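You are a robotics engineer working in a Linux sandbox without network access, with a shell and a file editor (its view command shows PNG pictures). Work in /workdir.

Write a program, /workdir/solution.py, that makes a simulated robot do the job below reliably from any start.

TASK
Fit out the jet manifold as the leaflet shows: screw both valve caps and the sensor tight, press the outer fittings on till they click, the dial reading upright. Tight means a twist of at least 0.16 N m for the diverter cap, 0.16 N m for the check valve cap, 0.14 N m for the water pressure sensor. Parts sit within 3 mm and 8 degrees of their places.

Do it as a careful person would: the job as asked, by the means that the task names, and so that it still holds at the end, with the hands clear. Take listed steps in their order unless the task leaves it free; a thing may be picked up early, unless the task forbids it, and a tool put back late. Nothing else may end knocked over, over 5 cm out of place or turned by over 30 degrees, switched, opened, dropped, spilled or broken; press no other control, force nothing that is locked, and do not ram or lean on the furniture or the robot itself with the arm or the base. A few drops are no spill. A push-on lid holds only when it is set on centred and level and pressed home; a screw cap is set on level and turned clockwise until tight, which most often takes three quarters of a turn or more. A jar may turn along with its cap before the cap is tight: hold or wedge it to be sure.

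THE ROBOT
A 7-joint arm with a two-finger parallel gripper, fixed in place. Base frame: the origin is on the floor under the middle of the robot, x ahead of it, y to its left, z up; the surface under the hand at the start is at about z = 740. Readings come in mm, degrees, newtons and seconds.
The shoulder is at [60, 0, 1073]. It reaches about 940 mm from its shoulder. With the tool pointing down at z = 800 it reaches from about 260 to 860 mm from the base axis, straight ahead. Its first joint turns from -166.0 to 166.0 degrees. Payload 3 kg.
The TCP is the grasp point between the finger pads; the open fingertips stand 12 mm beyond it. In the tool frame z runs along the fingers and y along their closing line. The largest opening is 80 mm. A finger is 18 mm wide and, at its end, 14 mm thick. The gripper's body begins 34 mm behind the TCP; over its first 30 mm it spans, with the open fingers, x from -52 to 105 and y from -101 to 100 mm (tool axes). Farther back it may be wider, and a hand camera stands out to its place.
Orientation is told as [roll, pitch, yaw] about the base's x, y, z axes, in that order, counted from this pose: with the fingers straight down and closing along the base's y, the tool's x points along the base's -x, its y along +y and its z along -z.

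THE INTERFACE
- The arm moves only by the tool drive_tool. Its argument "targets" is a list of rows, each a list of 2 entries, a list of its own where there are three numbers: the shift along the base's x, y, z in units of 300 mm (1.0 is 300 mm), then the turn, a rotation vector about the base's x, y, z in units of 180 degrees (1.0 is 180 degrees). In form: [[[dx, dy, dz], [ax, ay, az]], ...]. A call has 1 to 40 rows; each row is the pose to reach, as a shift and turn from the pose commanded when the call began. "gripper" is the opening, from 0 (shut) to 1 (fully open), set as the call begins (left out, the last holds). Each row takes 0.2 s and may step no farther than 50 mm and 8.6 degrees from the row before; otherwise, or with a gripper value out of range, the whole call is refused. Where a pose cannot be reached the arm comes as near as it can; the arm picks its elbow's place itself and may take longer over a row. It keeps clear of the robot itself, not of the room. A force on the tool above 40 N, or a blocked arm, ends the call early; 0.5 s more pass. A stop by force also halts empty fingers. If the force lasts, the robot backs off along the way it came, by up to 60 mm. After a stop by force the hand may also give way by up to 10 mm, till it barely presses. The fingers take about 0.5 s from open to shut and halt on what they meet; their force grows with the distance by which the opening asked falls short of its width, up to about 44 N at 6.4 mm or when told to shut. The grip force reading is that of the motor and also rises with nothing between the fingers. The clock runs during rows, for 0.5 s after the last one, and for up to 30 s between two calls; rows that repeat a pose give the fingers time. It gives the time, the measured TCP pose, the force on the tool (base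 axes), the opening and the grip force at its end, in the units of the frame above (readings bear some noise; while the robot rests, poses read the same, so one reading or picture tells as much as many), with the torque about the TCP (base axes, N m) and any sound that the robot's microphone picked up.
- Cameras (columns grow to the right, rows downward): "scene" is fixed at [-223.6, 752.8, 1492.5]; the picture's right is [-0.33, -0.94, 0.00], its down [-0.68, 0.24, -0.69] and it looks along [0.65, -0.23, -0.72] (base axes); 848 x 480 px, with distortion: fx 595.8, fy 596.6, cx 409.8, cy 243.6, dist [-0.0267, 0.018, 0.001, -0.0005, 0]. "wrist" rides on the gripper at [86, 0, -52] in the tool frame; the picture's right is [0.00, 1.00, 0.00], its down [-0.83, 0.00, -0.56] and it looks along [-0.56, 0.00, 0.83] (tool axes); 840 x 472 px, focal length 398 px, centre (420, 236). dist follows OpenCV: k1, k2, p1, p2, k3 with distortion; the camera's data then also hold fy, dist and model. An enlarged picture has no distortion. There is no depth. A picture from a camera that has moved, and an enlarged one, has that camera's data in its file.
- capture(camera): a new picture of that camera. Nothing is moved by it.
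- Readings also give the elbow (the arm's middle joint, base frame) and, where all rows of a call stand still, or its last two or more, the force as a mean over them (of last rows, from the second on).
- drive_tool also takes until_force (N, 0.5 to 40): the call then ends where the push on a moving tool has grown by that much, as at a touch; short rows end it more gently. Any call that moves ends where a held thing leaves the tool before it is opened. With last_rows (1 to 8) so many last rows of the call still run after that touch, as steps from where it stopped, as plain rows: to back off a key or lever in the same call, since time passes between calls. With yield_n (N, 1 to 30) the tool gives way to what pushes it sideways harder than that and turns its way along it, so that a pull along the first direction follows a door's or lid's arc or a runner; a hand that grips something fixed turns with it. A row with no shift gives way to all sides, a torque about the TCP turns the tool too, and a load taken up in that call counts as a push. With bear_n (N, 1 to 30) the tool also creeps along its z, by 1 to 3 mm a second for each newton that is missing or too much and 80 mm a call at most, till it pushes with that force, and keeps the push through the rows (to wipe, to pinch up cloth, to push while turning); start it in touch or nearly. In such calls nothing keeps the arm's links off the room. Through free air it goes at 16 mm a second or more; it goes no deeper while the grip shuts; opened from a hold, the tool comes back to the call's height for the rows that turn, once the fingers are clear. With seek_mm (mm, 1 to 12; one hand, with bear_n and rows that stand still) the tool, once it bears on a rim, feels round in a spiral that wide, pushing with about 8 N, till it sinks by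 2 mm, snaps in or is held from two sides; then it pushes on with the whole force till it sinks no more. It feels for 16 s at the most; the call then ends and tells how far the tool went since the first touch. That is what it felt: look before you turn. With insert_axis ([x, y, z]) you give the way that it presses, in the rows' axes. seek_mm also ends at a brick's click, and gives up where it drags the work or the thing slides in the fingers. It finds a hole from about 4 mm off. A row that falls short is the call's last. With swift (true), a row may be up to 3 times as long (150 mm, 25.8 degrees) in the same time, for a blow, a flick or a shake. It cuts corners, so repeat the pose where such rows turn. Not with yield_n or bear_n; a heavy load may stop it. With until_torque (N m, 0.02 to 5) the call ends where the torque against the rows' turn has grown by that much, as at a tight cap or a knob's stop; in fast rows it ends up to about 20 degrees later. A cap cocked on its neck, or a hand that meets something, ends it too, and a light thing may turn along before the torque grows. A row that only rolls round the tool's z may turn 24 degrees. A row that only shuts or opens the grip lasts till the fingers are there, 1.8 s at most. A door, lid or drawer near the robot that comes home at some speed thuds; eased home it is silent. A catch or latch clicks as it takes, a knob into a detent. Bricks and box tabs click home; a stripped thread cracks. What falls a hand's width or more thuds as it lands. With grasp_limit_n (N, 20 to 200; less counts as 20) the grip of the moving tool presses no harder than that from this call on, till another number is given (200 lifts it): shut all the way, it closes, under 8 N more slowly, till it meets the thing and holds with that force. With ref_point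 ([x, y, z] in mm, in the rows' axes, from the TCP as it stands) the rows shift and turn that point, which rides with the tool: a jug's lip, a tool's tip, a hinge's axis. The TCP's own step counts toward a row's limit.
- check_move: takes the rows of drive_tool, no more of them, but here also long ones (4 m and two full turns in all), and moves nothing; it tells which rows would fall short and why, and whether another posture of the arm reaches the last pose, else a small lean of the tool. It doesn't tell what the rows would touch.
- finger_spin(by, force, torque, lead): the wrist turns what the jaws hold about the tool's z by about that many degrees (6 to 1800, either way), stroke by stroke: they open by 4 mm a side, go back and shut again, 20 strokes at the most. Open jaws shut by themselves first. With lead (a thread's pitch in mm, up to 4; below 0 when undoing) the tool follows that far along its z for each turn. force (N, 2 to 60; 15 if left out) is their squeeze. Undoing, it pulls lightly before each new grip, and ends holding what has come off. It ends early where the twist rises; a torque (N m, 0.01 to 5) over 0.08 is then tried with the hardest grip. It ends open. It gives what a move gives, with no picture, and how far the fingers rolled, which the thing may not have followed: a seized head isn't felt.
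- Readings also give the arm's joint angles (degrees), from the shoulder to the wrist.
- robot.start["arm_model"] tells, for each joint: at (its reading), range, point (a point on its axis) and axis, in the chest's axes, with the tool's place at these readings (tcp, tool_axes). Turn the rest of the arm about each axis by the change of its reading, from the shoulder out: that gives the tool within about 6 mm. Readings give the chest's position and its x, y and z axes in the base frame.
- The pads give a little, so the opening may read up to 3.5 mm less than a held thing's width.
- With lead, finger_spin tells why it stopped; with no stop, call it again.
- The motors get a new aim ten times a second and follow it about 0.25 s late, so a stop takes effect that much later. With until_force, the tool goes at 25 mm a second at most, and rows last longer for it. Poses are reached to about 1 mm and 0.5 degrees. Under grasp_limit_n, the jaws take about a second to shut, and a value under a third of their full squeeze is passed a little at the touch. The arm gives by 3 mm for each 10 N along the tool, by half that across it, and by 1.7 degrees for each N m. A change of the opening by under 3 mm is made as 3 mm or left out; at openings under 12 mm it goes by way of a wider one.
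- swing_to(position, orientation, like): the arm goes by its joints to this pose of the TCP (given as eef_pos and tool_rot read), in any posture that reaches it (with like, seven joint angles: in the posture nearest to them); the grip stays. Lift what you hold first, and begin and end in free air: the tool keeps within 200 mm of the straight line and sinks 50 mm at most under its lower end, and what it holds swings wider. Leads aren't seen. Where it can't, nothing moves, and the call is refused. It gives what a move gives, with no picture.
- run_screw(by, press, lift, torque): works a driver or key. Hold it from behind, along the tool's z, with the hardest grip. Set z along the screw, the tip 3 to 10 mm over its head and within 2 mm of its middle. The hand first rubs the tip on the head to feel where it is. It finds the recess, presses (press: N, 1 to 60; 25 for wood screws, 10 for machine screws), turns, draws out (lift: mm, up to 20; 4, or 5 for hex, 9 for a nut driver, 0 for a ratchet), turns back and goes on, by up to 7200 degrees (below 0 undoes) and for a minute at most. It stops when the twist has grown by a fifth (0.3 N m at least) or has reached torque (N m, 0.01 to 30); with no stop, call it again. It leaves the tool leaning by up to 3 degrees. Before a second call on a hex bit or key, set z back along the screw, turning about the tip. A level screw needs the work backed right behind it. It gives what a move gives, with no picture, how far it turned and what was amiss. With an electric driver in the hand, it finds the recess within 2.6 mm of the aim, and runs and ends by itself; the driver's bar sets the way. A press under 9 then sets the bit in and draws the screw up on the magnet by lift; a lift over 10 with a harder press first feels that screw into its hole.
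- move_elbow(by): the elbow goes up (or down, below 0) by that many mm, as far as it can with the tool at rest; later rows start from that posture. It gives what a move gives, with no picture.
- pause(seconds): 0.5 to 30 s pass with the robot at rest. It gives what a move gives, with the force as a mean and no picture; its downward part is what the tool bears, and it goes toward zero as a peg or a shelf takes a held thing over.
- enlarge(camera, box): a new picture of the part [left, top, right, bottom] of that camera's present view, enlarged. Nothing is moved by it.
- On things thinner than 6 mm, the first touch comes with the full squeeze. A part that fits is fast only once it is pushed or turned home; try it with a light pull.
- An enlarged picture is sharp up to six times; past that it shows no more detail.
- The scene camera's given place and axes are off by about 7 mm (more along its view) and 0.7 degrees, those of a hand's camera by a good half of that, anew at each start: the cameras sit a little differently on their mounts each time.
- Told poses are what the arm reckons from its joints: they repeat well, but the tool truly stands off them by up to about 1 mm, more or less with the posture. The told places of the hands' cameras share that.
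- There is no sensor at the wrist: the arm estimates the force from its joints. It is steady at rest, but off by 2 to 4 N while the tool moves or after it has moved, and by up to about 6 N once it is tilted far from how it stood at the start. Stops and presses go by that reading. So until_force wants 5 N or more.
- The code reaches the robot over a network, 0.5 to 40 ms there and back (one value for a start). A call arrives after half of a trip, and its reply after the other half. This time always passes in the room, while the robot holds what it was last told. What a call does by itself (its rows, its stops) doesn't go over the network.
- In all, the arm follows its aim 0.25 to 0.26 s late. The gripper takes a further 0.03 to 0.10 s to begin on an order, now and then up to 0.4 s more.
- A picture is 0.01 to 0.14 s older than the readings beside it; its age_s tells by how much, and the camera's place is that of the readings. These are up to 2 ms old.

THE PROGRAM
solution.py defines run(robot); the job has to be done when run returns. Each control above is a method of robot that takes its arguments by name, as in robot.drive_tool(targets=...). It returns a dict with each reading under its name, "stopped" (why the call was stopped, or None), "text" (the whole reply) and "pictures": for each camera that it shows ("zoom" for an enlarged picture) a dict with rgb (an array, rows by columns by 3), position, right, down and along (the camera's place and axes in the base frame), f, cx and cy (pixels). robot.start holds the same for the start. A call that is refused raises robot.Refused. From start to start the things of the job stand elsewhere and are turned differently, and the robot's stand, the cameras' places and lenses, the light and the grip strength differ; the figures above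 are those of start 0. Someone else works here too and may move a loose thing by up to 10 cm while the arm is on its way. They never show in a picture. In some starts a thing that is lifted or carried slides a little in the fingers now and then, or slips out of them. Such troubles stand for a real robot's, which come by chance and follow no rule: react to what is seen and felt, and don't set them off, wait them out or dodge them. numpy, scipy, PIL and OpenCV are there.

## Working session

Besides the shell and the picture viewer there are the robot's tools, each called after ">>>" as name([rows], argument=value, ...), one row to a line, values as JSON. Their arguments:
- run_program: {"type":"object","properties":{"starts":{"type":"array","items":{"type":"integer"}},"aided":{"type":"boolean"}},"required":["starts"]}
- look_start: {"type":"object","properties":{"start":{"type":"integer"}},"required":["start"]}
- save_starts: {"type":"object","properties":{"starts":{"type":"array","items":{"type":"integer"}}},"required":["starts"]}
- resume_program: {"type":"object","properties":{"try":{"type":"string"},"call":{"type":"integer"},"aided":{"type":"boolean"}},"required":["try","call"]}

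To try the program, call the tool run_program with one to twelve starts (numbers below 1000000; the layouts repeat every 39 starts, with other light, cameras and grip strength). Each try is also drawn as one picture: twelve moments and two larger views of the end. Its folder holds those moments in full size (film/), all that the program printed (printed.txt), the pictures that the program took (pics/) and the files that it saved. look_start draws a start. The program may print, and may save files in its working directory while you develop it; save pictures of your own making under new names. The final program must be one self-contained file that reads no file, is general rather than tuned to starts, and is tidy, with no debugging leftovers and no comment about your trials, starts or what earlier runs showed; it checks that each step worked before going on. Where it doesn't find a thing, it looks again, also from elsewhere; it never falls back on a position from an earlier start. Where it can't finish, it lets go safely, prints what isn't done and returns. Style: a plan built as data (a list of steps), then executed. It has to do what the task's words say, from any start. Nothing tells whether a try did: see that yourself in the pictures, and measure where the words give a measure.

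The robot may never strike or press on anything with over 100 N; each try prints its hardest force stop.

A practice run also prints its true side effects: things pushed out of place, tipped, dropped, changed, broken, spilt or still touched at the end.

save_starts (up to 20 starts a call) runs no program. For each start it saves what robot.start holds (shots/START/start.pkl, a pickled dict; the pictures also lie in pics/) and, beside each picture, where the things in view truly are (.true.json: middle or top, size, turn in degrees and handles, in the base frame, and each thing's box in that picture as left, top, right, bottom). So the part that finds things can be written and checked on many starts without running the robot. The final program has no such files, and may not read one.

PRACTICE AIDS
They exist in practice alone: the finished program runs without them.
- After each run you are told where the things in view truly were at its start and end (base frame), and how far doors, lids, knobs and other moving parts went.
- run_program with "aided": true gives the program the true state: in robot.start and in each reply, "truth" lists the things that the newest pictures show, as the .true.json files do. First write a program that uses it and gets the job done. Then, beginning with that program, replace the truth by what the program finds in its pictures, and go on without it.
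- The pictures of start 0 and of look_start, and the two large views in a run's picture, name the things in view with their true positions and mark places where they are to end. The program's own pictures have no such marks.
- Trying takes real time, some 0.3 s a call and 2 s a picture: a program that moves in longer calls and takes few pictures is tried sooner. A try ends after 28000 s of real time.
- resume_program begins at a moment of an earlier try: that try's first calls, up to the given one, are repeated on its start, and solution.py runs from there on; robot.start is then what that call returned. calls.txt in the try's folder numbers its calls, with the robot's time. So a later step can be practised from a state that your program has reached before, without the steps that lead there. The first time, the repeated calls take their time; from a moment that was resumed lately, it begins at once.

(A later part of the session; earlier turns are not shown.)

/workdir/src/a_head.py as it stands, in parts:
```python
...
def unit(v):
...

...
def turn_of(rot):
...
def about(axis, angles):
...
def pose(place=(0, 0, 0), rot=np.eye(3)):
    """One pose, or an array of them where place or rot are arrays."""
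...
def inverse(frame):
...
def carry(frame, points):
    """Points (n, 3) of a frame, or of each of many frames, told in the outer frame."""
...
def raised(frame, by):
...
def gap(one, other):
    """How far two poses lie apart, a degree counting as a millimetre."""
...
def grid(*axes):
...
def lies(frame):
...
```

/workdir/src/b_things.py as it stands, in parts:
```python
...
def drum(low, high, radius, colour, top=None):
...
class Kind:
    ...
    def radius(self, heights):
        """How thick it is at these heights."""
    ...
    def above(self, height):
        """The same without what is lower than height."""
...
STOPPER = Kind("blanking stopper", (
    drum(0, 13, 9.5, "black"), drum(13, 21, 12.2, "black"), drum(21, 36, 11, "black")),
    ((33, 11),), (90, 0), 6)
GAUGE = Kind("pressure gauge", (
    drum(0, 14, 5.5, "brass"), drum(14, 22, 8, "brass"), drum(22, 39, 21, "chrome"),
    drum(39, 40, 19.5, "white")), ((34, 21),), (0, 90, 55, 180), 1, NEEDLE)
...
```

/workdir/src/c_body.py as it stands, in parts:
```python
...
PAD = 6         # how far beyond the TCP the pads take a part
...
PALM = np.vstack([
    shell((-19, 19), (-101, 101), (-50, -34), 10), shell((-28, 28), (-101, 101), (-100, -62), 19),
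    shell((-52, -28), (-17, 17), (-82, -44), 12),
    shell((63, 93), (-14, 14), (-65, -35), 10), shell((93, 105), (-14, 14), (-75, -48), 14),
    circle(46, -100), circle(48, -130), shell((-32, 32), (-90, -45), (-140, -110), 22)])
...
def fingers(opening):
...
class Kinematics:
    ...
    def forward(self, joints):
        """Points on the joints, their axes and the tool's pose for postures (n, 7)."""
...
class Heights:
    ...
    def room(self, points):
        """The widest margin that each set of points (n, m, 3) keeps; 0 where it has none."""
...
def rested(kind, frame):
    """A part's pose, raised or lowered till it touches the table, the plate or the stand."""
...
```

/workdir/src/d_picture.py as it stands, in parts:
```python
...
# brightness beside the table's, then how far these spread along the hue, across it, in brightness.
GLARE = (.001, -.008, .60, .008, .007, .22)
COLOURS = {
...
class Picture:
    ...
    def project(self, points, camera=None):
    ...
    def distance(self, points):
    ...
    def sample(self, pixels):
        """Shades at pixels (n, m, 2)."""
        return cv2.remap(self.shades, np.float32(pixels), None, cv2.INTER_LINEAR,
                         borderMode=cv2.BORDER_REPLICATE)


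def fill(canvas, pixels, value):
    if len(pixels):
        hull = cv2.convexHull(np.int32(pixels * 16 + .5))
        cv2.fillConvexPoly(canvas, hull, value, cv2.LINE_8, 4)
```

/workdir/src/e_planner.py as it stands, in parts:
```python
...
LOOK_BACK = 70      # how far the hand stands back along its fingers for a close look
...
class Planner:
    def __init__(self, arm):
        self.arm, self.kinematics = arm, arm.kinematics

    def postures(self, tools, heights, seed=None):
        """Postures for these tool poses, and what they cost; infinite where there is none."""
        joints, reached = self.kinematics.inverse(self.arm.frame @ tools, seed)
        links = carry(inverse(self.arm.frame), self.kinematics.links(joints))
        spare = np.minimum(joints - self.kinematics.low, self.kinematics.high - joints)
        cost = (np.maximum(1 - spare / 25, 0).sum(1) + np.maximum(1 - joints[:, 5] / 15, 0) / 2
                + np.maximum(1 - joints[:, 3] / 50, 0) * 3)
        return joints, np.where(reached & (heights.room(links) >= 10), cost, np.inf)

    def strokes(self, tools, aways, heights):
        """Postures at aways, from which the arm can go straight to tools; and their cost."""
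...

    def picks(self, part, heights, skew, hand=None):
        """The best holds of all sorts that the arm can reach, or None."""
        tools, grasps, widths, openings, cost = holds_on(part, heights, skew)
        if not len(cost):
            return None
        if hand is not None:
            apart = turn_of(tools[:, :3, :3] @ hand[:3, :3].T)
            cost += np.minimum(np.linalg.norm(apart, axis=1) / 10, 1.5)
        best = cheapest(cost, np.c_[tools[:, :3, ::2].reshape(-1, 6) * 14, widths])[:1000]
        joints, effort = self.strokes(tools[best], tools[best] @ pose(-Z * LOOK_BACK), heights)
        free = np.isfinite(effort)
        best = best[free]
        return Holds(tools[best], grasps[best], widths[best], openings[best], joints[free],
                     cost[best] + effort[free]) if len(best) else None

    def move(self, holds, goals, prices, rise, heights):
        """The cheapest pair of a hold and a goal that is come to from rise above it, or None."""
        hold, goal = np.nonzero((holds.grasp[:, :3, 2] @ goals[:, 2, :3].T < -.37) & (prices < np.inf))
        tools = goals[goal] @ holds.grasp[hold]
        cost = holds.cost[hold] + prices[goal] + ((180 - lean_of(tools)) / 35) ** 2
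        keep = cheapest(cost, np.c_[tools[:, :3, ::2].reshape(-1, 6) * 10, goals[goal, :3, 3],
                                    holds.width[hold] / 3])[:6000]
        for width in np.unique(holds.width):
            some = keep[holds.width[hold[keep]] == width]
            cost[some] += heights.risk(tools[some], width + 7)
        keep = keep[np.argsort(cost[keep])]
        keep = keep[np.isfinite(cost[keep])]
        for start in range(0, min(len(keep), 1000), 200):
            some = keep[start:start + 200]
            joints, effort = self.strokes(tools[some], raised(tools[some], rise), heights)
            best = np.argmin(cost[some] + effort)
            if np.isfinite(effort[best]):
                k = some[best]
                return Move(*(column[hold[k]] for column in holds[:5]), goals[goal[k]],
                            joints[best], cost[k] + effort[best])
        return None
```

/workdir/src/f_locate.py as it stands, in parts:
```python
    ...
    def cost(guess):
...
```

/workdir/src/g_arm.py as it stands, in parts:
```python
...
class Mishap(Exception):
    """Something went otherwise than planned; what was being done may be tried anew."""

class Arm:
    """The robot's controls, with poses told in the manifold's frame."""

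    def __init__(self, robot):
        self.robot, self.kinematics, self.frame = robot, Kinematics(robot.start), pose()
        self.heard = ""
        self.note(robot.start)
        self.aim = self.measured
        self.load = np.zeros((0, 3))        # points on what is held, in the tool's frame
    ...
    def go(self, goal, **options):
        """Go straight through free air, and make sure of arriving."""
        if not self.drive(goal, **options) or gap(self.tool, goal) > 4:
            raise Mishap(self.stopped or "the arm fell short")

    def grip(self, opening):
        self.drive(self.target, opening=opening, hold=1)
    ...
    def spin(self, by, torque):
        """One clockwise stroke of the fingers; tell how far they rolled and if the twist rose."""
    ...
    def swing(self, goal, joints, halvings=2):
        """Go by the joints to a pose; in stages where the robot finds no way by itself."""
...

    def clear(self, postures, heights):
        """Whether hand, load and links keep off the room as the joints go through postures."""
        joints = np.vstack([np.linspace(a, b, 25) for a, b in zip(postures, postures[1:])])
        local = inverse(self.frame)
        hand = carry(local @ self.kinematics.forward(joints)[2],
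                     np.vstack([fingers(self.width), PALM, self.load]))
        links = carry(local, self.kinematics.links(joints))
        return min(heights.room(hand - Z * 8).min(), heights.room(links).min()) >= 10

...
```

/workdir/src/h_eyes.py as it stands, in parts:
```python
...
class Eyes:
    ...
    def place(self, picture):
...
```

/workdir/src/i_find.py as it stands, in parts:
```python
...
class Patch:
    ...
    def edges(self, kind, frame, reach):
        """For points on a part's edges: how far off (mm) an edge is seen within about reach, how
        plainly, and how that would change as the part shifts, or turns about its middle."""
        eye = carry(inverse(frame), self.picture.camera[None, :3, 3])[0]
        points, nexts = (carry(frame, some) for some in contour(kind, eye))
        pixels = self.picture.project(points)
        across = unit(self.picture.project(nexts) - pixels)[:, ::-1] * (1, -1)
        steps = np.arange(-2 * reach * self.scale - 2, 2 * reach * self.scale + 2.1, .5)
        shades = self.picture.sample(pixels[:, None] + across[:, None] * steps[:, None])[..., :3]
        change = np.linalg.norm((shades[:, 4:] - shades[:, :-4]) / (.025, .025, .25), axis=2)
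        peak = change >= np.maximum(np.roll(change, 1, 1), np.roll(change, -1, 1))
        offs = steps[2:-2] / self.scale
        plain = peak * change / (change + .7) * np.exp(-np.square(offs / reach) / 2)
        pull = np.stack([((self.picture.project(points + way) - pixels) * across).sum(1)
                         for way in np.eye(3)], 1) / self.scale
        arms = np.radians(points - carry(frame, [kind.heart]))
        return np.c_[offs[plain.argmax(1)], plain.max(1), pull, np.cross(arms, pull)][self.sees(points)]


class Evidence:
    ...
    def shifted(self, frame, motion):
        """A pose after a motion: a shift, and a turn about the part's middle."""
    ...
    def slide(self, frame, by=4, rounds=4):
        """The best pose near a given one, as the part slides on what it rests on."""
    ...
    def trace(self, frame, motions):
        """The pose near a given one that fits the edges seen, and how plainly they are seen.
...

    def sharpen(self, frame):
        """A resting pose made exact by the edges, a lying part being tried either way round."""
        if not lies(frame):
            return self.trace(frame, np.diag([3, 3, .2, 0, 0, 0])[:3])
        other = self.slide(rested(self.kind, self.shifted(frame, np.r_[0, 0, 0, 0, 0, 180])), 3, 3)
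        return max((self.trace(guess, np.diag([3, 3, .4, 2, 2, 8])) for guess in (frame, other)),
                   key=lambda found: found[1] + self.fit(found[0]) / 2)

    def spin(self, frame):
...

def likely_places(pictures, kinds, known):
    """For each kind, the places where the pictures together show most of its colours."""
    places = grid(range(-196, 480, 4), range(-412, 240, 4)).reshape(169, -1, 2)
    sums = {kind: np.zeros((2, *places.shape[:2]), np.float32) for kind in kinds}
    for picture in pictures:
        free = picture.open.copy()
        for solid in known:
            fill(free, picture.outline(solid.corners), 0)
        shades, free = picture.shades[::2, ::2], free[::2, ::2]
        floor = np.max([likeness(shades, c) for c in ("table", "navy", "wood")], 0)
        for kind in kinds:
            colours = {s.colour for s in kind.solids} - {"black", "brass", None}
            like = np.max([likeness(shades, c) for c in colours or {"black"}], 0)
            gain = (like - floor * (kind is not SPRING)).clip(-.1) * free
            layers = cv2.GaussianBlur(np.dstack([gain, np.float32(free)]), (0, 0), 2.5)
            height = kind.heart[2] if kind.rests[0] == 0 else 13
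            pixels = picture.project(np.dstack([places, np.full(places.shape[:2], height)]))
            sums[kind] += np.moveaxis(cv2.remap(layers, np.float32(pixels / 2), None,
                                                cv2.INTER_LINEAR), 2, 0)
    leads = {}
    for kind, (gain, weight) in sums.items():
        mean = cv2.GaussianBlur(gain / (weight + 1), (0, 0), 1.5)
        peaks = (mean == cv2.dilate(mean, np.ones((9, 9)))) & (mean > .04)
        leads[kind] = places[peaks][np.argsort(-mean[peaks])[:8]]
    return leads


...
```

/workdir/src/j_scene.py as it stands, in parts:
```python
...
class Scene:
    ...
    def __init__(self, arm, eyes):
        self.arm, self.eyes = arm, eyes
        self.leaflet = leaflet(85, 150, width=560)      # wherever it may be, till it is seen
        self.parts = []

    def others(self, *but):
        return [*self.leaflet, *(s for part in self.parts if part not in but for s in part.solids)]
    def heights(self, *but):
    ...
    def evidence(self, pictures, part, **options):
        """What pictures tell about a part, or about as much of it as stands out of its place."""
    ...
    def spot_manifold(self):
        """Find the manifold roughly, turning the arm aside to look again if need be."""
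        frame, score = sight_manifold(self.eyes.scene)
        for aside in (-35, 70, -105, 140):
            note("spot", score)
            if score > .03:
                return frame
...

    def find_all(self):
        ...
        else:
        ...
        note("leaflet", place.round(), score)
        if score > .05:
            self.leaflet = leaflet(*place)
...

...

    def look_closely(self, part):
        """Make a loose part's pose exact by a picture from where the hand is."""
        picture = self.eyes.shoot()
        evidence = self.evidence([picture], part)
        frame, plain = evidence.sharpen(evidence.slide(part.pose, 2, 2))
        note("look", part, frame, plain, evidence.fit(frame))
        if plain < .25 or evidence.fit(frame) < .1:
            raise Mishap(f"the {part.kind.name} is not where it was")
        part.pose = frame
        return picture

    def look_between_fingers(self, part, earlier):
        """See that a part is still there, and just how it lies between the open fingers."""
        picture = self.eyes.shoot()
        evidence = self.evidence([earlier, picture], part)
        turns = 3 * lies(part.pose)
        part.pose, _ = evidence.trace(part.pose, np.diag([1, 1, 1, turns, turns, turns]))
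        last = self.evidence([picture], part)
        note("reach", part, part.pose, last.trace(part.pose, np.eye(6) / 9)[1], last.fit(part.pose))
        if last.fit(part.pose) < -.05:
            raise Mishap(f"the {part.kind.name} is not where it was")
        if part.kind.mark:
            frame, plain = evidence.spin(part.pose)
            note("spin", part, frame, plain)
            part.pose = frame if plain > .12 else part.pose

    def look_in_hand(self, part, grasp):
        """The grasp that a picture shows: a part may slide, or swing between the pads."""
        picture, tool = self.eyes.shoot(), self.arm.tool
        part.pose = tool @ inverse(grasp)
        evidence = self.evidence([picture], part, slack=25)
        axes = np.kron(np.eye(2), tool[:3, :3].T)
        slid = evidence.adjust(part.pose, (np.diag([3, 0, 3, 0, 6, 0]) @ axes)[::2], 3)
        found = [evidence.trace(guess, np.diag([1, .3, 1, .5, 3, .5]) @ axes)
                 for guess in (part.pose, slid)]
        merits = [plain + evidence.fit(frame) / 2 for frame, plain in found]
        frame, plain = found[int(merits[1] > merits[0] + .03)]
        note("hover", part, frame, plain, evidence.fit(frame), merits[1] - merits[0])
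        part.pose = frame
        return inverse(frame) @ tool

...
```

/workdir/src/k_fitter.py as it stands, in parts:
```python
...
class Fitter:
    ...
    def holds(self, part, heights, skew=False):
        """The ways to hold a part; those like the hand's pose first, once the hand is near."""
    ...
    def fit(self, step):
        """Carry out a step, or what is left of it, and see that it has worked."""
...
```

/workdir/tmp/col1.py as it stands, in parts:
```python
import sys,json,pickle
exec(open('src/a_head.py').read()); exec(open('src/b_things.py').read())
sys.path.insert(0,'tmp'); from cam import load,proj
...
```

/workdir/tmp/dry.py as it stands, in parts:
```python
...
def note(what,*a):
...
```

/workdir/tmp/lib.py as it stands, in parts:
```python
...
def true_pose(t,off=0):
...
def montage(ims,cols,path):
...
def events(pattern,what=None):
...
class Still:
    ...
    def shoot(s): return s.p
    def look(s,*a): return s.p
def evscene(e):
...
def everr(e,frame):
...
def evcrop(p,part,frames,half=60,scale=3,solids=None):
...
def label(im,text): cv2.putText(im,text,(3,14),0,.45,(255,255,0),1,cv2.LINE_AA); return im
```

```bash
cd /workdir; grep -h " seek " runs/021_start*/log.txt | sed -E 's/^[0-9]+ [0-9]+s p[0-9]+ +seek //' | cut -c1-260 | sed -E 's/the commanded pose is now the measured one//; s/stopped in row 3: //' | sort | uniq -c | sort -rn | head -50; sed -n '/^23[0-9] /p;/^24[0-9] /p' runs/021_start1/log.txt | cut -c1-200
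```

```text
      1 the tool went since the first touch: [1.9, 1.0, 0.1]
      1 the tool went since the first touch: [1.3, -1.3, -22.6] it sank and bears again, or is held from two sides; 
      1 the tool went since the first touch: [1.1, 1.9, -11.8] it sank and bears again, or is held from two sides; 
      1 the tool went since the first touch: [0.9, 0.1, -10.1] it sank and bears again, or is held from two sides; 
      1 the tool went since the first touch: [0.8, -1.1, -30.8] it sank and bears again, or is held from two sides; 
      1 the tool went since the first touch: [0.6, 1.5, -2.1] it sank and bears again, or is held from two sides; 
      1 the tool went since the first touch: [0.3, -0.8, -10.6] it sank and bears again, or is held from two sides; 
      1 the tool went since the first touch: [0.2, -0.1, -10.1] it sank and bears again, or is held from two sides; 
      1 the tool went since the first touch: [0.0, 0.5, -30.3] it sank and bears again, or is held from two sides; 
      1 the tool went since the first touch: [-2.4, -4.2, -2.1] it sank and bears again, or is held from two sides; 
      1 the tool went since the first touch: [-2.3, 1.2, -12.4] it sank and bears again, or is held from two sides; 
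      1 the tool went since the first touch: [-1.6, 0.7, -30.9] it sank and bears again, or is held from two sides; 
      1 the tool went since the first touch: [-1.3, 0.1, 0.3] it sank and bears again, or is held from two sides; 
      1 the tool went since the first touch: [-1.2, 0.2, -4.4] it sank and bears again, or is held from two sides; 
      1 the tool went since the first touch: [-1.2, 0.2, -22.1] it sank and bears again, or is held from two sides; 
      1 the tool went since the first touch: [-1.1, -0.2, -10.4] it sank and bears again, or is held from two sides; 
      1 the tool went since the first touch: [-1.0, -0.4, -10.8] it sank and bears again, or is held from two sides; 
      1 the tool went since the first touch: [-1.0, -0.1, 0.2] it sank and bears again, or is held from two sides; 
      1 the tool went since the first touch: [-0.8, -0.6, -10.4] it sank and bears again, or is held from two sides; 
      1 the tool went since the first touch: [-0.8, -0.4, -0.2]
      1 the tool went since the first touch: [-0.8, -0.3, 0.0] it sank and bears again, or is held from two sides; 
      1 the tool went since the first touch: [-0.8, -0.3, -11.1] it sank and bears again, or is held from two sides; 
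      1 the tool went since the first touch: [-0.7, -1.0, 0.3] stops so far: 2, the hardest at 40 N it sank and bears again, or is held from two sides; 
      1 the tool went since the first touch: [-0.7, -0.5, -8.3] it sank and bears again, or is held from two sides; 
      1 the tool went since the first touch: [-0.7, -0.2, -4.7] it sank and bears again, or is held from two sides; 
      1 the tool went since the first touch: [-0.6, -1.0, 0.3] it sank and bears again, or is held from two sides; 
      1 the tool went since the first touch: [-0.5, 0.0, -10.2] it sank and bears again, or is held from two sides; 
      1 the tool went since the first touch: [-0.4, -0.9, -10.5] it sank and bears again, or is held from two sides; 
      1 the tool went since the first touch: [-0.3, 1.4, -32.4] it sank and bears again, or is held from two sides; 
      1 the tool went since the first touch: [-0.2, 0.6, -9.8] it sank and bears again, or is held from two sides; 
      1 the tool went since the first touch: [-0.2, -0.5, -10.3] it sank and bears again, or is held from two sides; 
235 425s p43 hover poppet at(63.9 -0.2 105.1) h0 moved(-0.7 0.1 -0.5)(-0.0 -1.0 -0.0) err(0.5 0.9 -0.1) tilt 0/1 0.65 0.31 -0.02
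236 426s p43 entry poppet at(64.2 -0.2 91.8) h1  err(1.2 0.5 -0.4) tilt 1/0
237 428s p43 touch poppet at(63.4 0.3 83.7) h1  err(1.3 1.0 -0.5) tilt 1/0 68.44 43.00 0.20
238 447s p43   seek the tool went since the first touch: [1.9, 1.0, 0.1]
238 447s p43 felt poppet at(62.6 1.7 52.8) h1  err(1.2 1.7 -1.3) tilt 3/1 37.54 7.92
239 448s p43 touch poppet at(62.9 1.8 52.9) h1  err(0.6 1.0 -1.3) tilt 3/1 37.64 43.00 2.10
242 452s p43 MISHAP the arm fell short
```

```bash
cd /workdir; cat > tmp/v9.py <<'E'
exec(open('/workdir/tmp/lib.py').read())
ims=[]
for e in events(sys.argv[1],('look','reach')):
    if not lies(e['before']) : continue
    sc,part,p=evscene(e); part.pose=e['after']
    if not e['truth']: continue
    err,tilt=everr(e,e['after'])
    if np.linalg.norm(err)>8: continue
    t=min(e['truth'],key=lambda t:np.linalg.norm(carry(inverse(e['frame']),[t['centre']])[0]-part.middle))
    tp=inverse(e['frame'])@true_pose(t); right=tp[:3,2]@part.pose[:3,2]>0
    ev=sc.evidence([p],part); fr=part.pose
    other=ev.slide(rested(ev.kind,ev.shifted(fr,np.r_[0,0,0,0,0,180])),3,3)
    r=[ev.trace(g,np.diag([3,3,.4,2,2,8])) for g in (fr,other)]
    if not right: r=r[::-1]
    v=[(pl,ev.fit(f)) for f,pl in r]
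    m=v[0][0]-v[1][0]+(v[0][1]-v[1][1])/2
    if m<.08 or part.kind is STOPPER: print(e['tag'],e['what'],e['kind'][-6:],right,np.round(v,2).ravel(),round(m,2))
    if part.kind is STOPPER: ims.append(label(evcrop(p,part,[r[0][0]],half=int(28*ev.patches[0].scale),scale=3),e['tag']))
ims=[cv2.resize(i,(300,300)) for i in ims]
montage(ims[:20],5,'tmp/o.png')
E
python3 tmp/v9.py '021*'
```

```text
021.0:37 look topper False [0.49 0.37 0.52 0.36] -0.02
021.0:41 look topper False [0.51 0.37 0.52 0.36] -0.01
021.0:45 reach topper False [0.46 0.3  0.57 0.34] -0.12
021.1:417 look topper True [0.47 0.35 0.42 0.34] 0.06
021.1:421 reach topper True [0.49 0.23 0.45 0.26] 0.03
021.1:438 look topper True [0.49 0.33 0.43 0.31] 0.07
021.1:442 look topper True [0.5  0.32 0.43 0.3 ] 0.08
021.1:446 reach topper True [0.53 0.27 0.47 0.3 ] 0.04
021.1:574 look sensor False [0.44 0.25 0.63 0.46] -0.29
021.1:580 look sensor False [0.34 0.15 0.47 0.21] -0.16
021.1:584 reach sensor False [ 0.39 -0.13  0.64 -0.09] -0.27
021.1:620 look sensor False [0.33 0.11 0.46 0.17] -0.16
021.1:624 reach sensor False [ 0.4  -0.13  0.65 -0.09] -0.27
021.14:507 look topper True [0.52 0.36 0.47 0.31] 0.06
021.14:511 reach topper True [0.52 0.37 0.5  0.37] 0.02
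021.2:438 look topper True [0.5  0.27 0.46 0.3 ] 0.02
021.2:444 look topper True [0.51 0.22 0.46 0.2 ] 0.06
021.2:448 reach topper True [0.52 0.2  0.47 0.19] 0.06
021.22:469 look topper True [0.49 0.38 0.48 0.36] 0.03
021.22:473 reach topper True [0.52 0.31 0.46 0.31] 0.06
021.22:490 look topper True [0.52 0.31 0.42 0.27] 0.12
021.22:494 reach topper True [0.51 0.34 0.45 0.36] 0.04
021.22:639 look sensor False [0.49 0.32 0.55 0.45] -0.13
021.22:643 reach sensor False [0.52 0.31 0.6  0.44] -0.14
021.22:661 look sensor False [0.39 0.04 0.52 0.08] -0.16
021.22:695 look sensor False [0.39 0.06 0.52 0.1 ] -0.15
021.22:699 reach sensor False [ 0.43 -0.12  0.52 -0.1 ] -0.1
021.28:506 look topper True [0.5  0.31 0.43 0.29] 0.08
021.28:510 reach topper True [0.62 0.41 0.59 0.4 ] 0.03
021.28:618 look topper True [0.54 0.38 0.46 0.36] 0.09
021.28:622 reach topper True [0.67 0.39 0.6  0.4 ] 0.06
021.28:678 look  gauge False [0.2  0.05 0.46 0.31] -0.39
021.28:682 reach  gauge False [0.29 0.29 0.53 0.31] -0.25
021.28:787 look sensor False [0.33 0.06 0.48 0.12] -0.18
021.28:791 reach sensor False [ 0.43 -0.12  0.63 -0.07] -0.23
021.3:60 look topper True [0.53 0.42 0.46 0.41] 0.08
021.3:64 reach topper True [0.6  0.33 0.53 0.34] 0.07
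021.5:64 look topper True [0.52 0.31 0.31 0.28] 0.22
021.5:68 reach topper True [0.58 0.31 0.39 0.28] 0.2
021.5:741 look topper True [0.53 0.33 0.39 0.27] 0.17
021.5:745 reach topper True [0.56 0.38 0.47 0.37] 0.09
021.5:883 look sensor False [ 0.4  -0.03  0.61  0.18] -0.32
021.5:887 reach sensor False [0.53 0.29 0.58 0.38] -0.1
```

View /workdir/tmp/o.png

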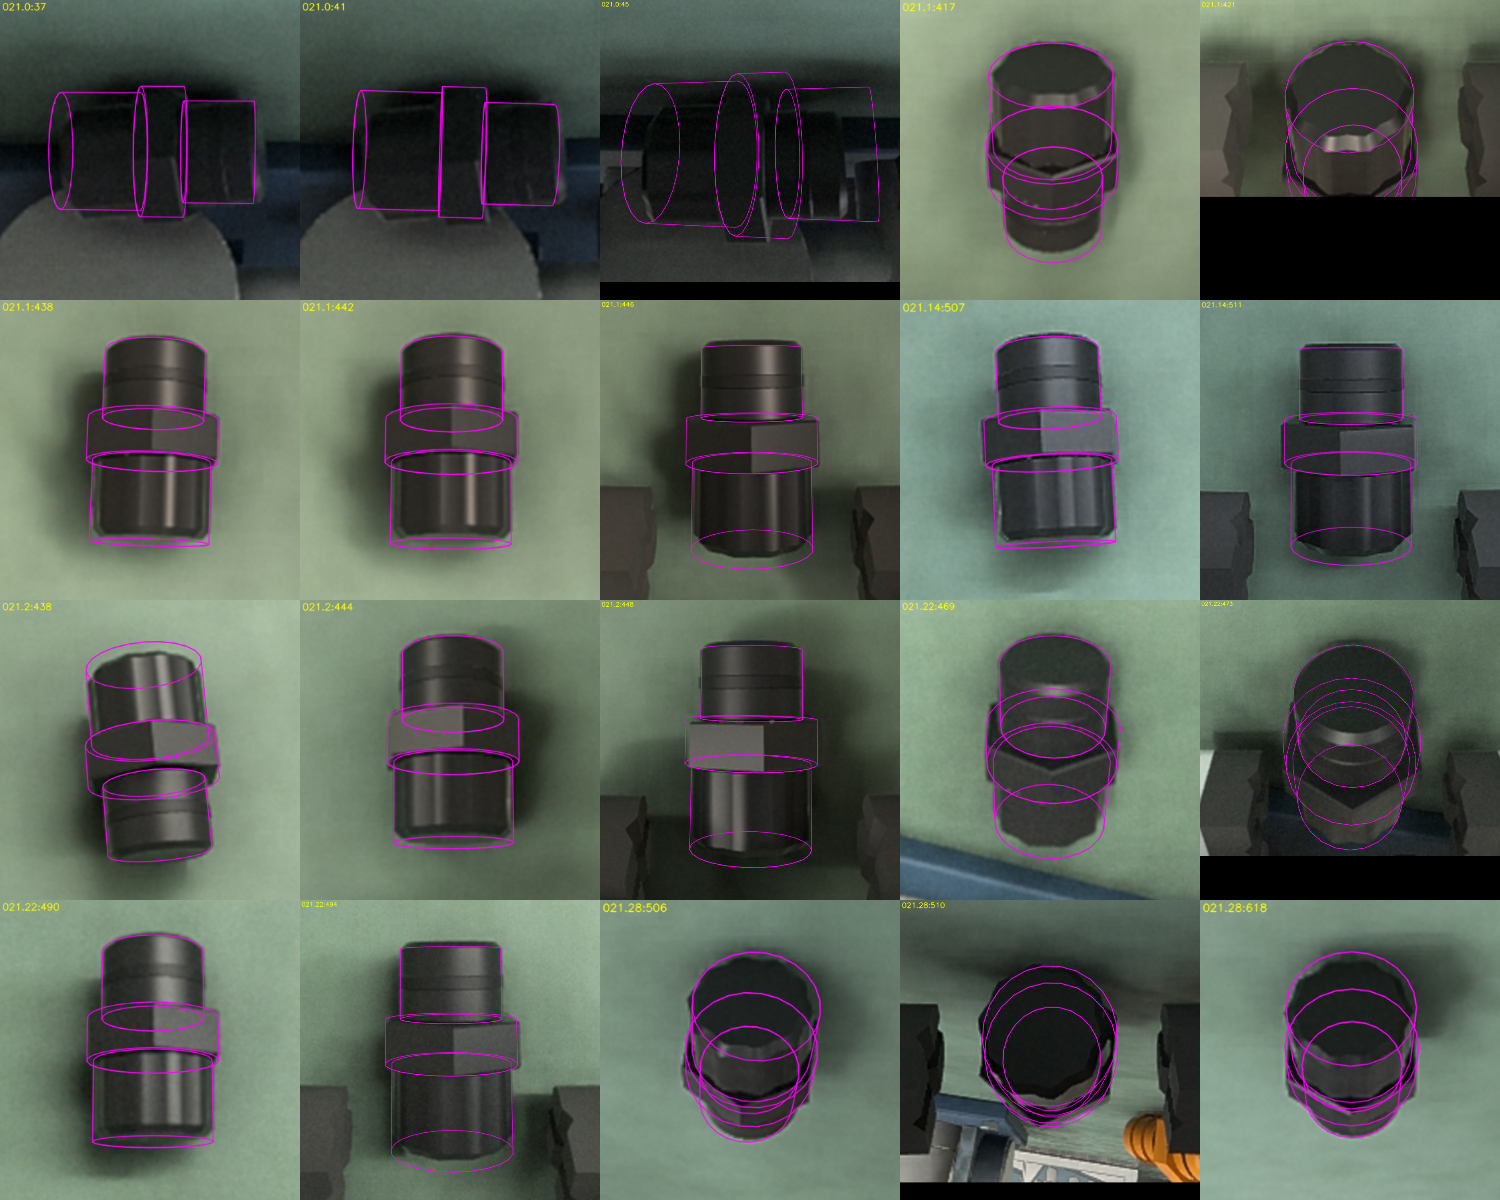

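```bash
cd /workdir; grep -E "topper" runs/021_start0/log.txt | cut -c1-200; echo; grep -E "gauge" runs/021_start28/log.txt | cut -c1-200; echo; sed -n '/^50[0-9] /p;/^51[0-9] /p' runs/021_start28/log.txt | cut -c1-200
```

```text
33 43s p11 ahead blanking stopper
37 73s p12 look topper at(246.9 -13.7 12.2) h27 moved(4.6 3.2 -2.4)(-79.5 -3.5 -155.5) err(-4.1 -1.1 2.4) tilt 90/91 OFF 0.50 0.36
41 79s p13 look topper at(246.5 -12.8 12.2) h30 moved(-0.4 -0.8 0.2)(-1.2 -0.0 -2.6) err(-3.5 -0.3 2.3) tilt 90/91 OFF 0.51 0.38
45 83s p14 reach topper at(246.4 -13.6 12.1) h30  err(-3.6 -1.3 2.2) tilt 90/92 OFF 0.57 0.34
46 85s p14 shut topper at(246.4 -13.6 12.1) h30  err(-4.2 -2.0 2.5) tilt 90/92 OFF 36.40 36.00
52 91s p15 hover topper at(200.1 -272.3 42.8) h0 moved(-2.3 0.0 -0.2)(-0.0 12.0 0.0) err(-0.7 -0.5 2.8) tilt 91/90 0.37 0.37 0.06
55 94s p16 hover topper at(200.1 -271.2 42.5) h12 moved(-1.5 0.0 0.0)(-0.0 6.0 0.0) err(0.2 -0.5 2.5) tilt 91/90 0.45 0.45 0.06
58 104s p17 hover topper at(199.6 -270.3 42.1) h12 moved(0.2 -0.0 0.2)(0.0 -0.0 -0.0) err(0.5 0.7 3.3) tilt 91/90 OFF 0.35 0.21 -0.01
60 106s p17 down topper at(200.1 -269.8 15.9) h12  err(0.4 0.5 3.1) tilt 91/90 OFF 3.72

75 120s p17 ahead pressure gauge
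81 153s p18 look  gauge at(52.6 106.7 21.2) h17 moved(-0.5 1.5 0.2)(-0.0 0.2 -0.3) err(-0.2 0.2 0.3) tilt 90/90 0.63 0.44
85 158s p19 reach  gauge at(52.7 106.6 21.2) h17  err(-0.2 0.1 0.4) tilt 90/91 0.61 0.31
85 158s p19 spin  gauge at(52.7 106.6 21.2) h17 moved(0.0 0.0 0.0)(0.0 0.0 0.0) err(-0.2 0.1 0.4) tilt 90/91 0.00
86 159s p19 shut  gauge at(52.7 106.6 21.2) h17  err(-1.1 3.1 0.9) tilt 89/91 OFF 45.60 42.00
92 167s p20 hover  gauge at(337.9 -307.0 53.4) h13 moved(-18.1 0.0 2.1)(-0.0 -26.4 0.0) err(19.0 6.3 -5.2) tilt 62/29 OFF 0.27 0.22 0.07
95 171s p21 hover  gauge at(349.8 -320.2 51.5) h14 moved(-0.1 0.0 -0.2)(-0.0 0.3 0.0) err(19.3 5.8 -4.5) tilt 80/55 OFF 0.23 0.28 -0.01
97 174s p21 down  gauge at(350.2 -319.8 18.2) h13  err(19.2 5.4 -4.0) tilt 79/55 OFF -3.01
674 1126s p123 choose pressure gauge [inf]
678 1158s p124 look  gauge at(353.4 -328.0 21.0) h18 moved(0.9 0.2 0.3)(0.4 -0.3 -1.3) err(0.7 0.3 0.2) tilt 90/90 0.45 0.31
682 1163s p125 reach  gauge at(353.5 -327.8 20.9) h18  err(1.0 0.4 0.0) tilt 90/89 0.53 0.31
682 1163s p125 spin  gauge at(353.5 -327.8 20.9) h18 moved(0.0 0.0 0.0)(0.0 0.0 0.0) err(1.0 0.4 0.0) tilt 90/89 0.00
683 1164s p125 shut  gauge at(353.5 -327.8 20.9) h18  err(1.0 0.4 0.0) tilt 90/89 41.90 42.00
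689 1171s p126 hover  gauge at(140.0 -209.8 50.5) h16 moved(0.2 0.1 0.3)(-0.0 -1.2 0.1) err(0.2 0.5 1.2) tilt 54/54 0.50 0.28 -0.07
691 1174s p126 down  gauge at(140.0 -210.6 21.6) h15  err(0.1 -0.2 1.5) tilt 55/55 0.37
694 1178s p126 choose pressure gauge [3.2]
700 1185s p127 look  gauge at(139.4 -210.1 21.2) h37 moved(-0.5 -0.5 -0.4)(0.7 0.1 -0.8) err(-0.4 0.4 1.1) tilt 55/55 0.51 0.24
704 1189s p128 reach  gauge at(139.4 -210.3 20.9) h37  err(-0.2 0.1 0.8) tilt 55/55 0.53 0.18
704 1189s p128 spin  gauge at(139.4 -210.3 20.9) h37 moved(0.0 0.0 0.0)(-22.8 -0.9 -72.5) err(-0.2 0.1 0.8) tilt 55/55 0.16
705 1191s p128 shut  gauge at(139.4 -210.3 20.9) h37  err(-0.2 0.1 0.8) tilt 55/55 41.90 42.00
711 1199s p129 hover  gauge at(125.2 51.9 100.5) h17 moved(-0.2 0.0 -0.1)(-0.1 -0.1 0.0) err(0.3 -0.0 0.5) tilt 1/0 spin 2 0.58 0.31 0.02
712 1200s p129 entry  gauge at(125.0 52.0 93.1) h18  err(0.7 0.1 1.0) tilt 1/0 spin 2
713 1202s p129 touch  gauge at(124.8 52.0 77.7) h17  err(0.7 0.1 0.6) tilt 1/0 spin 2 48.70 46.00 3.00
726 1214s p130 inspect  gauge at(125.1 51.6 76.2) h6  err(-0.4 0.3 1.3) tilt 0/0 spin -2 1.18 0.65 0.38

502 898s p86 inspect e barb at(142.0 0.0 81.8) h6  err(1.1 0.4 0.1) tilt 0/0 spin -4 0.14 0.54 0.43
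502 898s p86 choose blanking stopper [7.8]
506 904s p87 look topper at(-82.1 -268.6 12.2) h25 moved(-0.8 1.1 0.2)(1.4 0.5 3.2) err(1.4 -0.6 -0.3) tilt 90/90 0.49 0.32
510 909s p88 reach topper at(-82.2 -268.6 12.1) h25  err(1.4 -0.8 -0.3) tilt 90/89 0.61 0.41
511 910s p88 shut topper at(-82.2 -268.6 12.1) h25  err(-4.5 0.1 2.2) tilt 93/89 OFF 21.70 22.00
513 913s p88   ! swing_to None the force on the tool passed its limit at 40 N (the readings are from after the stop); the commanded pose is now the measured one
513 913s p88 MISHAP the force on the tool passed its limit at 40 N (the readings are from after the stop); the commanded pose is now the measured one
518 917s p89 hover topper at(-39.0 -154.1 22.6) h8 moved(-1.4 -0.0 -5.9)(-0.0 21.0 -0.0) err(-2.3 -0.3 -3.9) tilt 93/47 OFF 0.35 0.38 0.16
```

```bash
cd /workdir; cp -r src src_021; python3 - <<'E'
import re
def sub(f,a,b,n=1):
    s=open(f).read(); assert s.count(a)>=1,(f,a); assert n==0 or s.count(a)==n,(f,a,s.count(a)); open(f,'w').write(s.replace(a,b))
sub('src/b_things.py','''    drum(0, 13, 9.5, "black"), drum(13, 21, 12.2, "black"), drum(21, 36, 11, "black")),
    ((33, 11),), (90, 0), 6)''','''    drum(0, 13, 9.5, "black"), drum(13, 21, 12.2, "black"), drum(21, 34, 11, "black"),
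    drum(34, 36, 11, "black", 9)), ((33, 11),), (90, 0), 6)''')
# pictures: grain
sub('src/d_picture.py','''GLARE = (''','''CONTRAST = np.float32((.025, .025, .25))       # changes of a shade that make an equally plain edge
GLARE = (''')
sub('src/d_picture.py','''                         borderMode=cv2.BORDER_REPLICATE)
''','''                         borderMode=cv2.BORDER_REPLICATE)

    def grain(self, blur):
        """For each pixel the way that an edge runs there, as a vector at twice its angle."""
        x, y = (cv2.Sobel(self.shades[..., :3] / CONTRAST, -1, *way) / 8 for way in ((1, 0), (0, 1)))
        field = np.dstack([(x * x - y * y).sum(2), 2 * (x * y).sum(2)])
        field *= self.open[..., None] / (np.linalg.norm(field, axis=2, keepdims=True) + .05)
        return cv2.GaussianBlur(field, (0, 0), blur)
''')
sub('src/i_find.py','/ (.025, .025, .25), axis=2)','/ CONTRAST, axis=2)')
sub('src/i_find.py','''    def sharpen(self, frame):
        """A resting pose made exact by the edges, a lying part being tried either way round."""
        if not lies(frame):
            return self.trace(frame, np.diag([3, 3, .2, 0, 0, 0])[:3])
        other = self.slide(rested(self.kind, self.shifted(frame, np.r_[0, 0, 0, 0, 0, 180])), 3, 3)
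        return max((self.trace(guess, np.diag([3, 3, .4, 2, 2, 8])) for guess in (frame, other)),
                   key=lambda found: found[1] + self.fit(found[0]) / 2)
''','''    def merit(self, found):
        frame, plain = found
        return plain + self.fit(frame) / 2

    def sharpen(self, frame, trust=0):
        """A resting pose made exact by the edges, a lying part being tried either way round."""
        if not lies(frame):
            return self.trace(frame, np.diag([3, 3, .2, 0, 0, 0])[:3])
        flipped = self.slide(rested(self.kind, self.shifted(frame, np.r_[0, 0, 0, 0, 0, 180])), 3, 3)
        one, other = (self.trace(guess, np.diag([3, 3, .4, 2, 2, 8])) for guess in (frame, flipped))
        return one if self.merit(one) + trust > self.merit(other) else other
''')
sub('src/i_find.py','''def likely_places(''','''class Portrait:
    """Edges seen on a part between the open fingers, by which it is known again when held."""

    def __init__(self, picture, part):
        grain, outline = picture.grain(.7), np.zeros_like(picture.open)
        for solid in part.solids:
            fill(outline, picture.outline(solid.corners), 1)
        plain = (cv2.dilate(outline, np.ones((7, 7))) > 0) & (np.linalg.norm(grain, axis=2) > .45)
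        rows, columns = np.random.default_rng(0).permutation(np.argwhere(plain))[:300].T
        rays = unit(np.c_[(np.c_[columns, rows] - picture.centre) / picture.focal, np.ones(len(rows))])
        depths = picture.distance(part.middle) + np.arange(-70, 70, .7)
        points = carry(inverse(part.pose) @ picture.camera, rays[:, None] * depths[:, None])
        radii = np.maximum(*(part.kind.radius(points[..., 2] + off) for off in (-.7, .7)))
        outside = np.maximum(np.hypot(points[..., 0], points[..., 1]) - radii, 0)
        hit = outside.min(1) < .8
        self.points, self.ways = points[hit, outside[hit].argmin(1)], grain[rows[hit], columns[hit]]

    def slid(self, picture, tool, grasp):
        """The grasp as it was; or another, if the part has plainly slid or swung between the pads."""
        if len(self.points) < 50:
            return grasp
        grain, camera = picture.grain(1.2), inverse(tool) @ picture.camera
        gaze = unit(Z * PAD - camera[:3, 3])

        def best(slides):
            """The best of some slides: across the gaze, to the side, along the gaze, and a swing."""
            frames = (pose(Z * PAD + slides[:, :3] @ [np.cross(Y, gaze), Y, gaze], about(Y, slides[:, 3]))
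                      @ pose(-Z * PAD) @ inverse(grasp))
            scores = np.concatenate([
                (cv2.remap(grain, np.float32(picture.project(carry(some, self.points), camera)), None,
                           cv2.INTER_LINEAR) * self.ways).sum(2).mean(1)
                for some in np.array_split(frames, 8)])
            return slides[scores.argmax()], scores.max(), frames[scores.argmax()]

        coarse = grid(np.arange(-10, 10.1, .5), [0], range(-4, 13, 2), range(-18, 19, 2))
        fine = grid((-.25, 0, .25), np.linspace(-.6, .6, 5), (-1, 0, 1), (-1, 0, 1))
        slight = np.linalg.norm(coarse / (1.6, 1, 2.4, 3), np.inf, axis=1) < 1
        near, far = (best(best(slides)[0] + fine) for slides in (coarse[slight], coarse))
        note("slid", near[1], far[1], far[0].round(1))
        return inverse(far[2]) if far[1] > near[1] + .07 else grasp


def likely_places(''')
# planner
sub('src/e_planner.py','''        self.arm, self.kinematics = arm, arm.kinematics
''','''        self.arm, self.kinematics = arm, arm.kinematics
        self.unlucky = []       # poses of the hand at which something has gone wrong

    def likeness(self, tools, other, reach):
        """From 0 to 1, how like another these tool poses are turned; 0 beyond reach of it."""
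        apart = np.linalg.norm(turn_of(tools[:, :3, :3] @ other[:3, :3].T), axis=1)
        near = np.linalg.norm((tools - other)[:, :3, 3], axis=1) < reach
        return near * np.maximum(1 - apart / 25, 0)

    def qualms(self, tools):
        return 5 * sum(self.likeness(tools, other, LOOK_BACK + 30) for other in self.unlucky)
''')
sub('src/e_planner.py','''                + np.maximum(1 - joints[:, 3] / 50, 0) * 3)
        return joints, np.where(reached & (heights.room(links) >= 10), cost, np.inf)
''','''                + np.maximum(1 - joints[:, 3] / 50, 0) * 3 + (joints[:, 2] / 25) ** 2)
        easy = reached & (abs(joints[:, 2]) < 35) & (joints[:, 3] < 155)
        return joints, np.where(easy & (heights.room(links) >= 10), cost, np.inf)
''')
sub('src/e_planner.py','''        if hand is not None:
            apart = turn_of(tools[:, :3, :3] @ hand[:3, :3].T)
            cost += np.minimum(np.linalg.norm(apart, axis=1) / 10, 1.5)
''','''        cost += self.qualms(tools) - 2 * self.likeness(tools, self.arm.tool, LOOK_BACK + 30)
''')
sub('src/e_planner.py','def picks(self, part, heights, skew, hand=None):\n        """The best holds of all sorts that the arm can reach, or None."""','def picks(self, part, heights, skew):\n        """The best holds that the arm can reach, those like its present pose first; or None."""')
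sub('src/e_planner.py','''        for width in np.unique(holds.width):
''','''        cost[keep] += self.qualms(tools[keep]) if len(keep) else 0
        for width in np.unique(holds.width):
''')
# arm
s=open('src/g_arm.py').read()
i=s.index('    def clear(self, postures, heights):')
s=s[:i]+'''    def clear(self, start, end, heights):
        """Whether hand, load and links keep off the room as the joints go from start to end."""
        joints, local = np.linspace(start, end, 25), inverse(self.frame)
        hand = carry(local @ self.kinematics.forward(joints)[2],
                     np.vstack([fingers(self.width), PALM, self.load]))
        links = carry(local, self.kinematics.links(joints))
        sag = 50 if abs(end - start)[:6].max() > 60 else 8
        return min(heights.room(hand - Z * sag).min(), heights.room(links).min()) >= 10

    def travel(self, goal, joints, heights):
        """Rise as far as need be, swing over and sink to a pose."""
        tops, postures = np.stack([self.tool, goal]), np.stack([self.joints, joints])
        for height in (110, 140, 170, 200, 240, 290, 350):
            if self.clear(*postures, heights):
                break
            higher = raised(tops, np.maximum(height - tops[:, 2, 3], 0))
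            found, reached = self.kinematics.inverse(self.frame @ higher, postures)
            tops[reached], postures[reached] = higher[reached], found[reached]
        note("unclear", tops[:, :3, 3].round().tolist(), postures.round().tolist()) if not self.clear(*postures, heights) else 0
        if gap(tops[0], self.tool) > 1:
            self.go(tops[0])
        self.swing(tops[1], postures[1])
        if gap(tops[1], goal) > 1:
            self.go(goal)
'''
s=s.replace('''class Arm:''','''class Rethink(Mishap):
    """A closer look has spoilt a plan; nothing has been touched."""


class Arm:''')
s=s.replace('''            raise Mishap(self.stopped or "the arm fell short")

    def grip''','''            note("short", (self.tool - goal)[:3, 3].round(1), gap(self.tool, goal), goal[:3, 3].round(), self.joints.round(), self.force.round())
            raise Mishap(self.stopped or "the arm fell short")

    def grip''')
open('src/g_arm.py','w').write(s)
# scene
s=open('src/j_scene.py').read()
i=s.index('    def look_closely(self, part):')
s=s[:i]+'''    def look_closely(self, part):
        """Make a loose part's pose exact by a picture from where the hand is."""
        picture = self.eyes.shoot()
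        evidence = self.evidence([picture], part)
        frame, plain = evidence.sharpen(evidence.slide(part.pose, 2, 2), trust=.03)
        note("look", part, frame, plain, evidence.fit(frame))
        if plain < .33 or evidence.fit(frame) < -.3:
            raise Mishap(f"the {part.kind.name} is not where it was")
        part.pose = frame
        return picture

    def look_between_fingers(self, part, earlier):
        """See that a part is still there, and just how it lies between the open fingers."""
        picture = self.eyes.shoot()
        evidence, last = self.evidence([earlier, picture], part), self.evidence([picture], part)
        turns = 3 * lies(part.pose)
        part.pose, _ = evidence.trace(part.pose, np.diag([1, 1, 1, turns, turns, turns]))
        _, plain = last.trace(part.pose, np.eye(6) / 9)
        note("reach", part, part.pose, plain, last.fit(part.pose))
        if plain < .3 or last.fit(part.pose) < -.3:
            raise Mishap(f"the {part.kind.name} is not where it was")
        if part.kind.mark:
            frame, plain = evidence.spin(part.pose)
            note("spin", part, frame, plain)
            part.pose = frame if plain > .12 else part.pose
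        self.portrait = Portrait(picture, part)

    def look_in_hand(self, part, grasp):
        """The grasp that a picture shows: a part may slide, or swing between the pads."""
        picture, tool = self.eyes.shoot(), self.arm.tool
        part.pose = tool @ inverse(self.portrait.slid(picture, tool, grasp))
        motions = np.diag([1, .3, 1, .5, 3, .5]) @ np.kron(np.eye(2), tool[:3, :3].T)
        frame, plain = self.evidence([picture], part).trace(part.pose, motions)
        note("hover", part, frame, plain)
        part.pose = frame
        return inverse(frame) @ tool

    def inspect(self, step, part, aside=0):
        """Look at a step's place, and tell whether a part stands there; if so, how high."""
        middle = carry(pose(step.place), [step.kind.above(step.sunk).heart])[0]
        picture = self.eyes.look(middle, (90 if middle[1] < 1 else 180) + aside, 50, 170, self.heights())
        part.pose = pose(step.place)
        evidence = self.evidence([picture], part, slack=30)
        found = [evidence.trace(raised(part.pose, height), np.diag([.5, .5, 2, 1, 1, 0]))
                 for height in range(0, step.entry - step.place[2] + 1, 3)]
        merits = [evidence.merit(one) + .1 * (one is found[0]) for one in found]
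        part.pose, plain = found[np.argmax(merits)]
        if part.kind is GAUGE:
            part.pose, _ = evidence.spin(part.pose)
        note("inspect", part, part.pose, part.pose[2, 3] - step.place[2], plain, evidence.fit(part.pose))
        return plain > .3 and evidence.fit(part.pose) > -.03
'''
s=s.replace('''        self.parts = []
''','''        self.parts = []
        self.portrait = None                            # of the part that was taken last
''')
s=s.replace('score > .03','score > .1').replace('score > .05','score > .2')
open('src/j_scene.py','w').write(s)
E
grep -n "calibrate\|spot\|leaflet" runs/021*/log.txt | cut -c1-90 | head -30; sed -n '/^19[0-9] /p;/^60[0-9] /p' runs/021_start22/log.txt | cut -c1-220; cat tmp/dry.py
```

```text
runs/021_start0/log.txt:1:0 0s p0 spot 0.337
runs/021_start0/log.txt:2:33 43s p11 calibrate 0.424 0.617
runs/021_start0/log.txt:3:33 43s p11 leaflet [ 35. 184.  -0.] 0.60774505
runs/021_start1/log.txt:1:0 0s p0 spot 0.335
runs/021_start1/log.txt:2:33 42s p11 calibrate 0.435 0.523
runs/021_start1/log.txt:3:33 42s p11 leaflet [ 82. 184.  -1.] 0.64455223
runs/021_start14/log.txt:1:0 0s p0 spot 0.41
runs/021_start14/log.txt:2:33 39s p11 calibrate 0.426 0.449
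runs/021_start14/log.txt:3:33 39s p11 leaflet [134. 174.  -0.] 0.68805766
runs/021_start2/log.txt:1:0 0s p0 spot 0.339
runs/021_start2/log.txt:2:33 41s p11 calibrate 0.448 0.688
runs/021_start2/log.txt:3:33 41s p11 leaflet [ 58. 171.   1.] 0.6123343
runs/021_start22/log.txt:1:0 0s p0 spot 0.411
runs/021_start22/log.txt:2:33 41s p11 calibrate 0.458 0.594
runs/021_start22/log.txt:3:33 41s p11 leaflet [ 69. 183.  -0.] 0.64652663
runs/021_start28/log.txt:1:0 0s p0 spot 0.378
runs/021_start28/log.txt:2:33 40s p11 calibrate 0.449 0.561
runs/021_start28/log.txt:3:33 40s p11 leaflet [ 76. 184.  -0.] 0.6682588
runs/021_start3/log.txt:1:0 0s p0 spot 0.344
runs/021_start3/log.txt:2:33 39s p11 calibrate 0.403 0.451
runs/021_start3/log.txt:3:33 39s p11 leaflet [ 69. 183.  -0.] 0.6756751
runs/021_start5/log.txt:1:0 0s p0 spot 0.281
runs/021_start5/log.txt:2:33 39s p11 calibrate 0.407 0.643
runs/021_start5/log.txt:3:33 39s p11 leaflet [100. 184.  -0.] 0.67885745
191 274s p49 hover er cap at(0.0 -0.8 124.0) h18 moved(-0.3 -0.0 -0.5)(0.0 -0.8 -0.0) err(2.2 -0.5 -0.9) tilt 0/1 0.62 0.26 0.01
192 275s p49 entry er cap at(0.2 -0.3 109.4) h17  err(1.9 -0.1 -0.2) tilt 1/0
193 279s p49 touch er cap at(-0.7 -0.4 79.4) h17  err(1.9 -0.3 -0.2) tilt 1/0 71.43 66.00 0.70
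194 284s p49   seek the tool went since the first touch: [-1.2, 0.2, -4.4] stopped in row 3: it sank and bears again, or is held from two sides; the commanded pose is now the measured one
194 284s p49   ! drive_tool None stopped in row 3: it sank and bears again, or is held from two sides; the commanded pose is now the measured one
194 284s p49 felt er cap at(-0.7 -1.3 74.7) h17  err(1.9 -0.2 0.1) tilt 0/0 66.73 6.92
195 285s p49 touch er cap at(-0.7 -1.3 74.7) h17  err(1.9 -0.2 0.1) tilt 0/0 66.73 66.00 5.00
198 288s p49 stroke 210 60 3.8
600 997s p106   ! refused swing_to it found no way there; nothing moved [ -4.  56. -12.  40. -18.  97. -34.] [-102.   62.   87.  145.  -25.    5.  -52.]
601 999s p106 MISHAP the arm fell short
607 1004s p106   ! drive_tool None stopped in row 1: the force on the tool passed its limit at 44 N (the readings are from after the stop); the commanded pose is now the measured one
exec(open('/workdir/tmp/lib.py').read())
out=[]
def note(what,*a):
    if what=='stroke' and a[2]>6: out.append(f'stroke{a}')
class Dry(Fitter):
    def __init__(s,i):
        s.arm=FakeArm(i); s.arm.tool=pose((0,0,900)); s.planner=Planner(s.arm); s.scene=Scene(s.arm,None); s.held=None
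        s.scene.parts,room=layout(i); s.scene.leaflet=room[1:]
    def shift(s,part):
        m=s.staging(part)
        if m is None: raise Mishap('staging none')
        out.append(f'[{part.kind.name[-6:]} {lean_of(part.pose):.0f}>{lean_of(m.goal):.0f} c{m.cost:.0f}]'); part.pose=m.goal
for i in map(int,sys.argv[1:]):
    t=time.time(); f=Dry(i); out.clear()
    try:
        f.clear_ahead(); out.append('|')
        for step in PLAN:
            part=f.choose(step); m=f.seating(step,part)
            if m.cost>8: out.append(f'{part.kind.name[-6:]}:{m.cost:.0f}/h{180-lean_of(m.goal@m.grasp):.0f}')
            part.pose=pose(step.place)
            if step.how=='screw': f.stroke(step,part,2*step.kind.grips[0][1]+12)
            part.fitted=True
    except Mishap as e: out.append('FAIL '+str(e))
    print(i,f'{time.time()-t:.0f}s',*out,flush=True)
```

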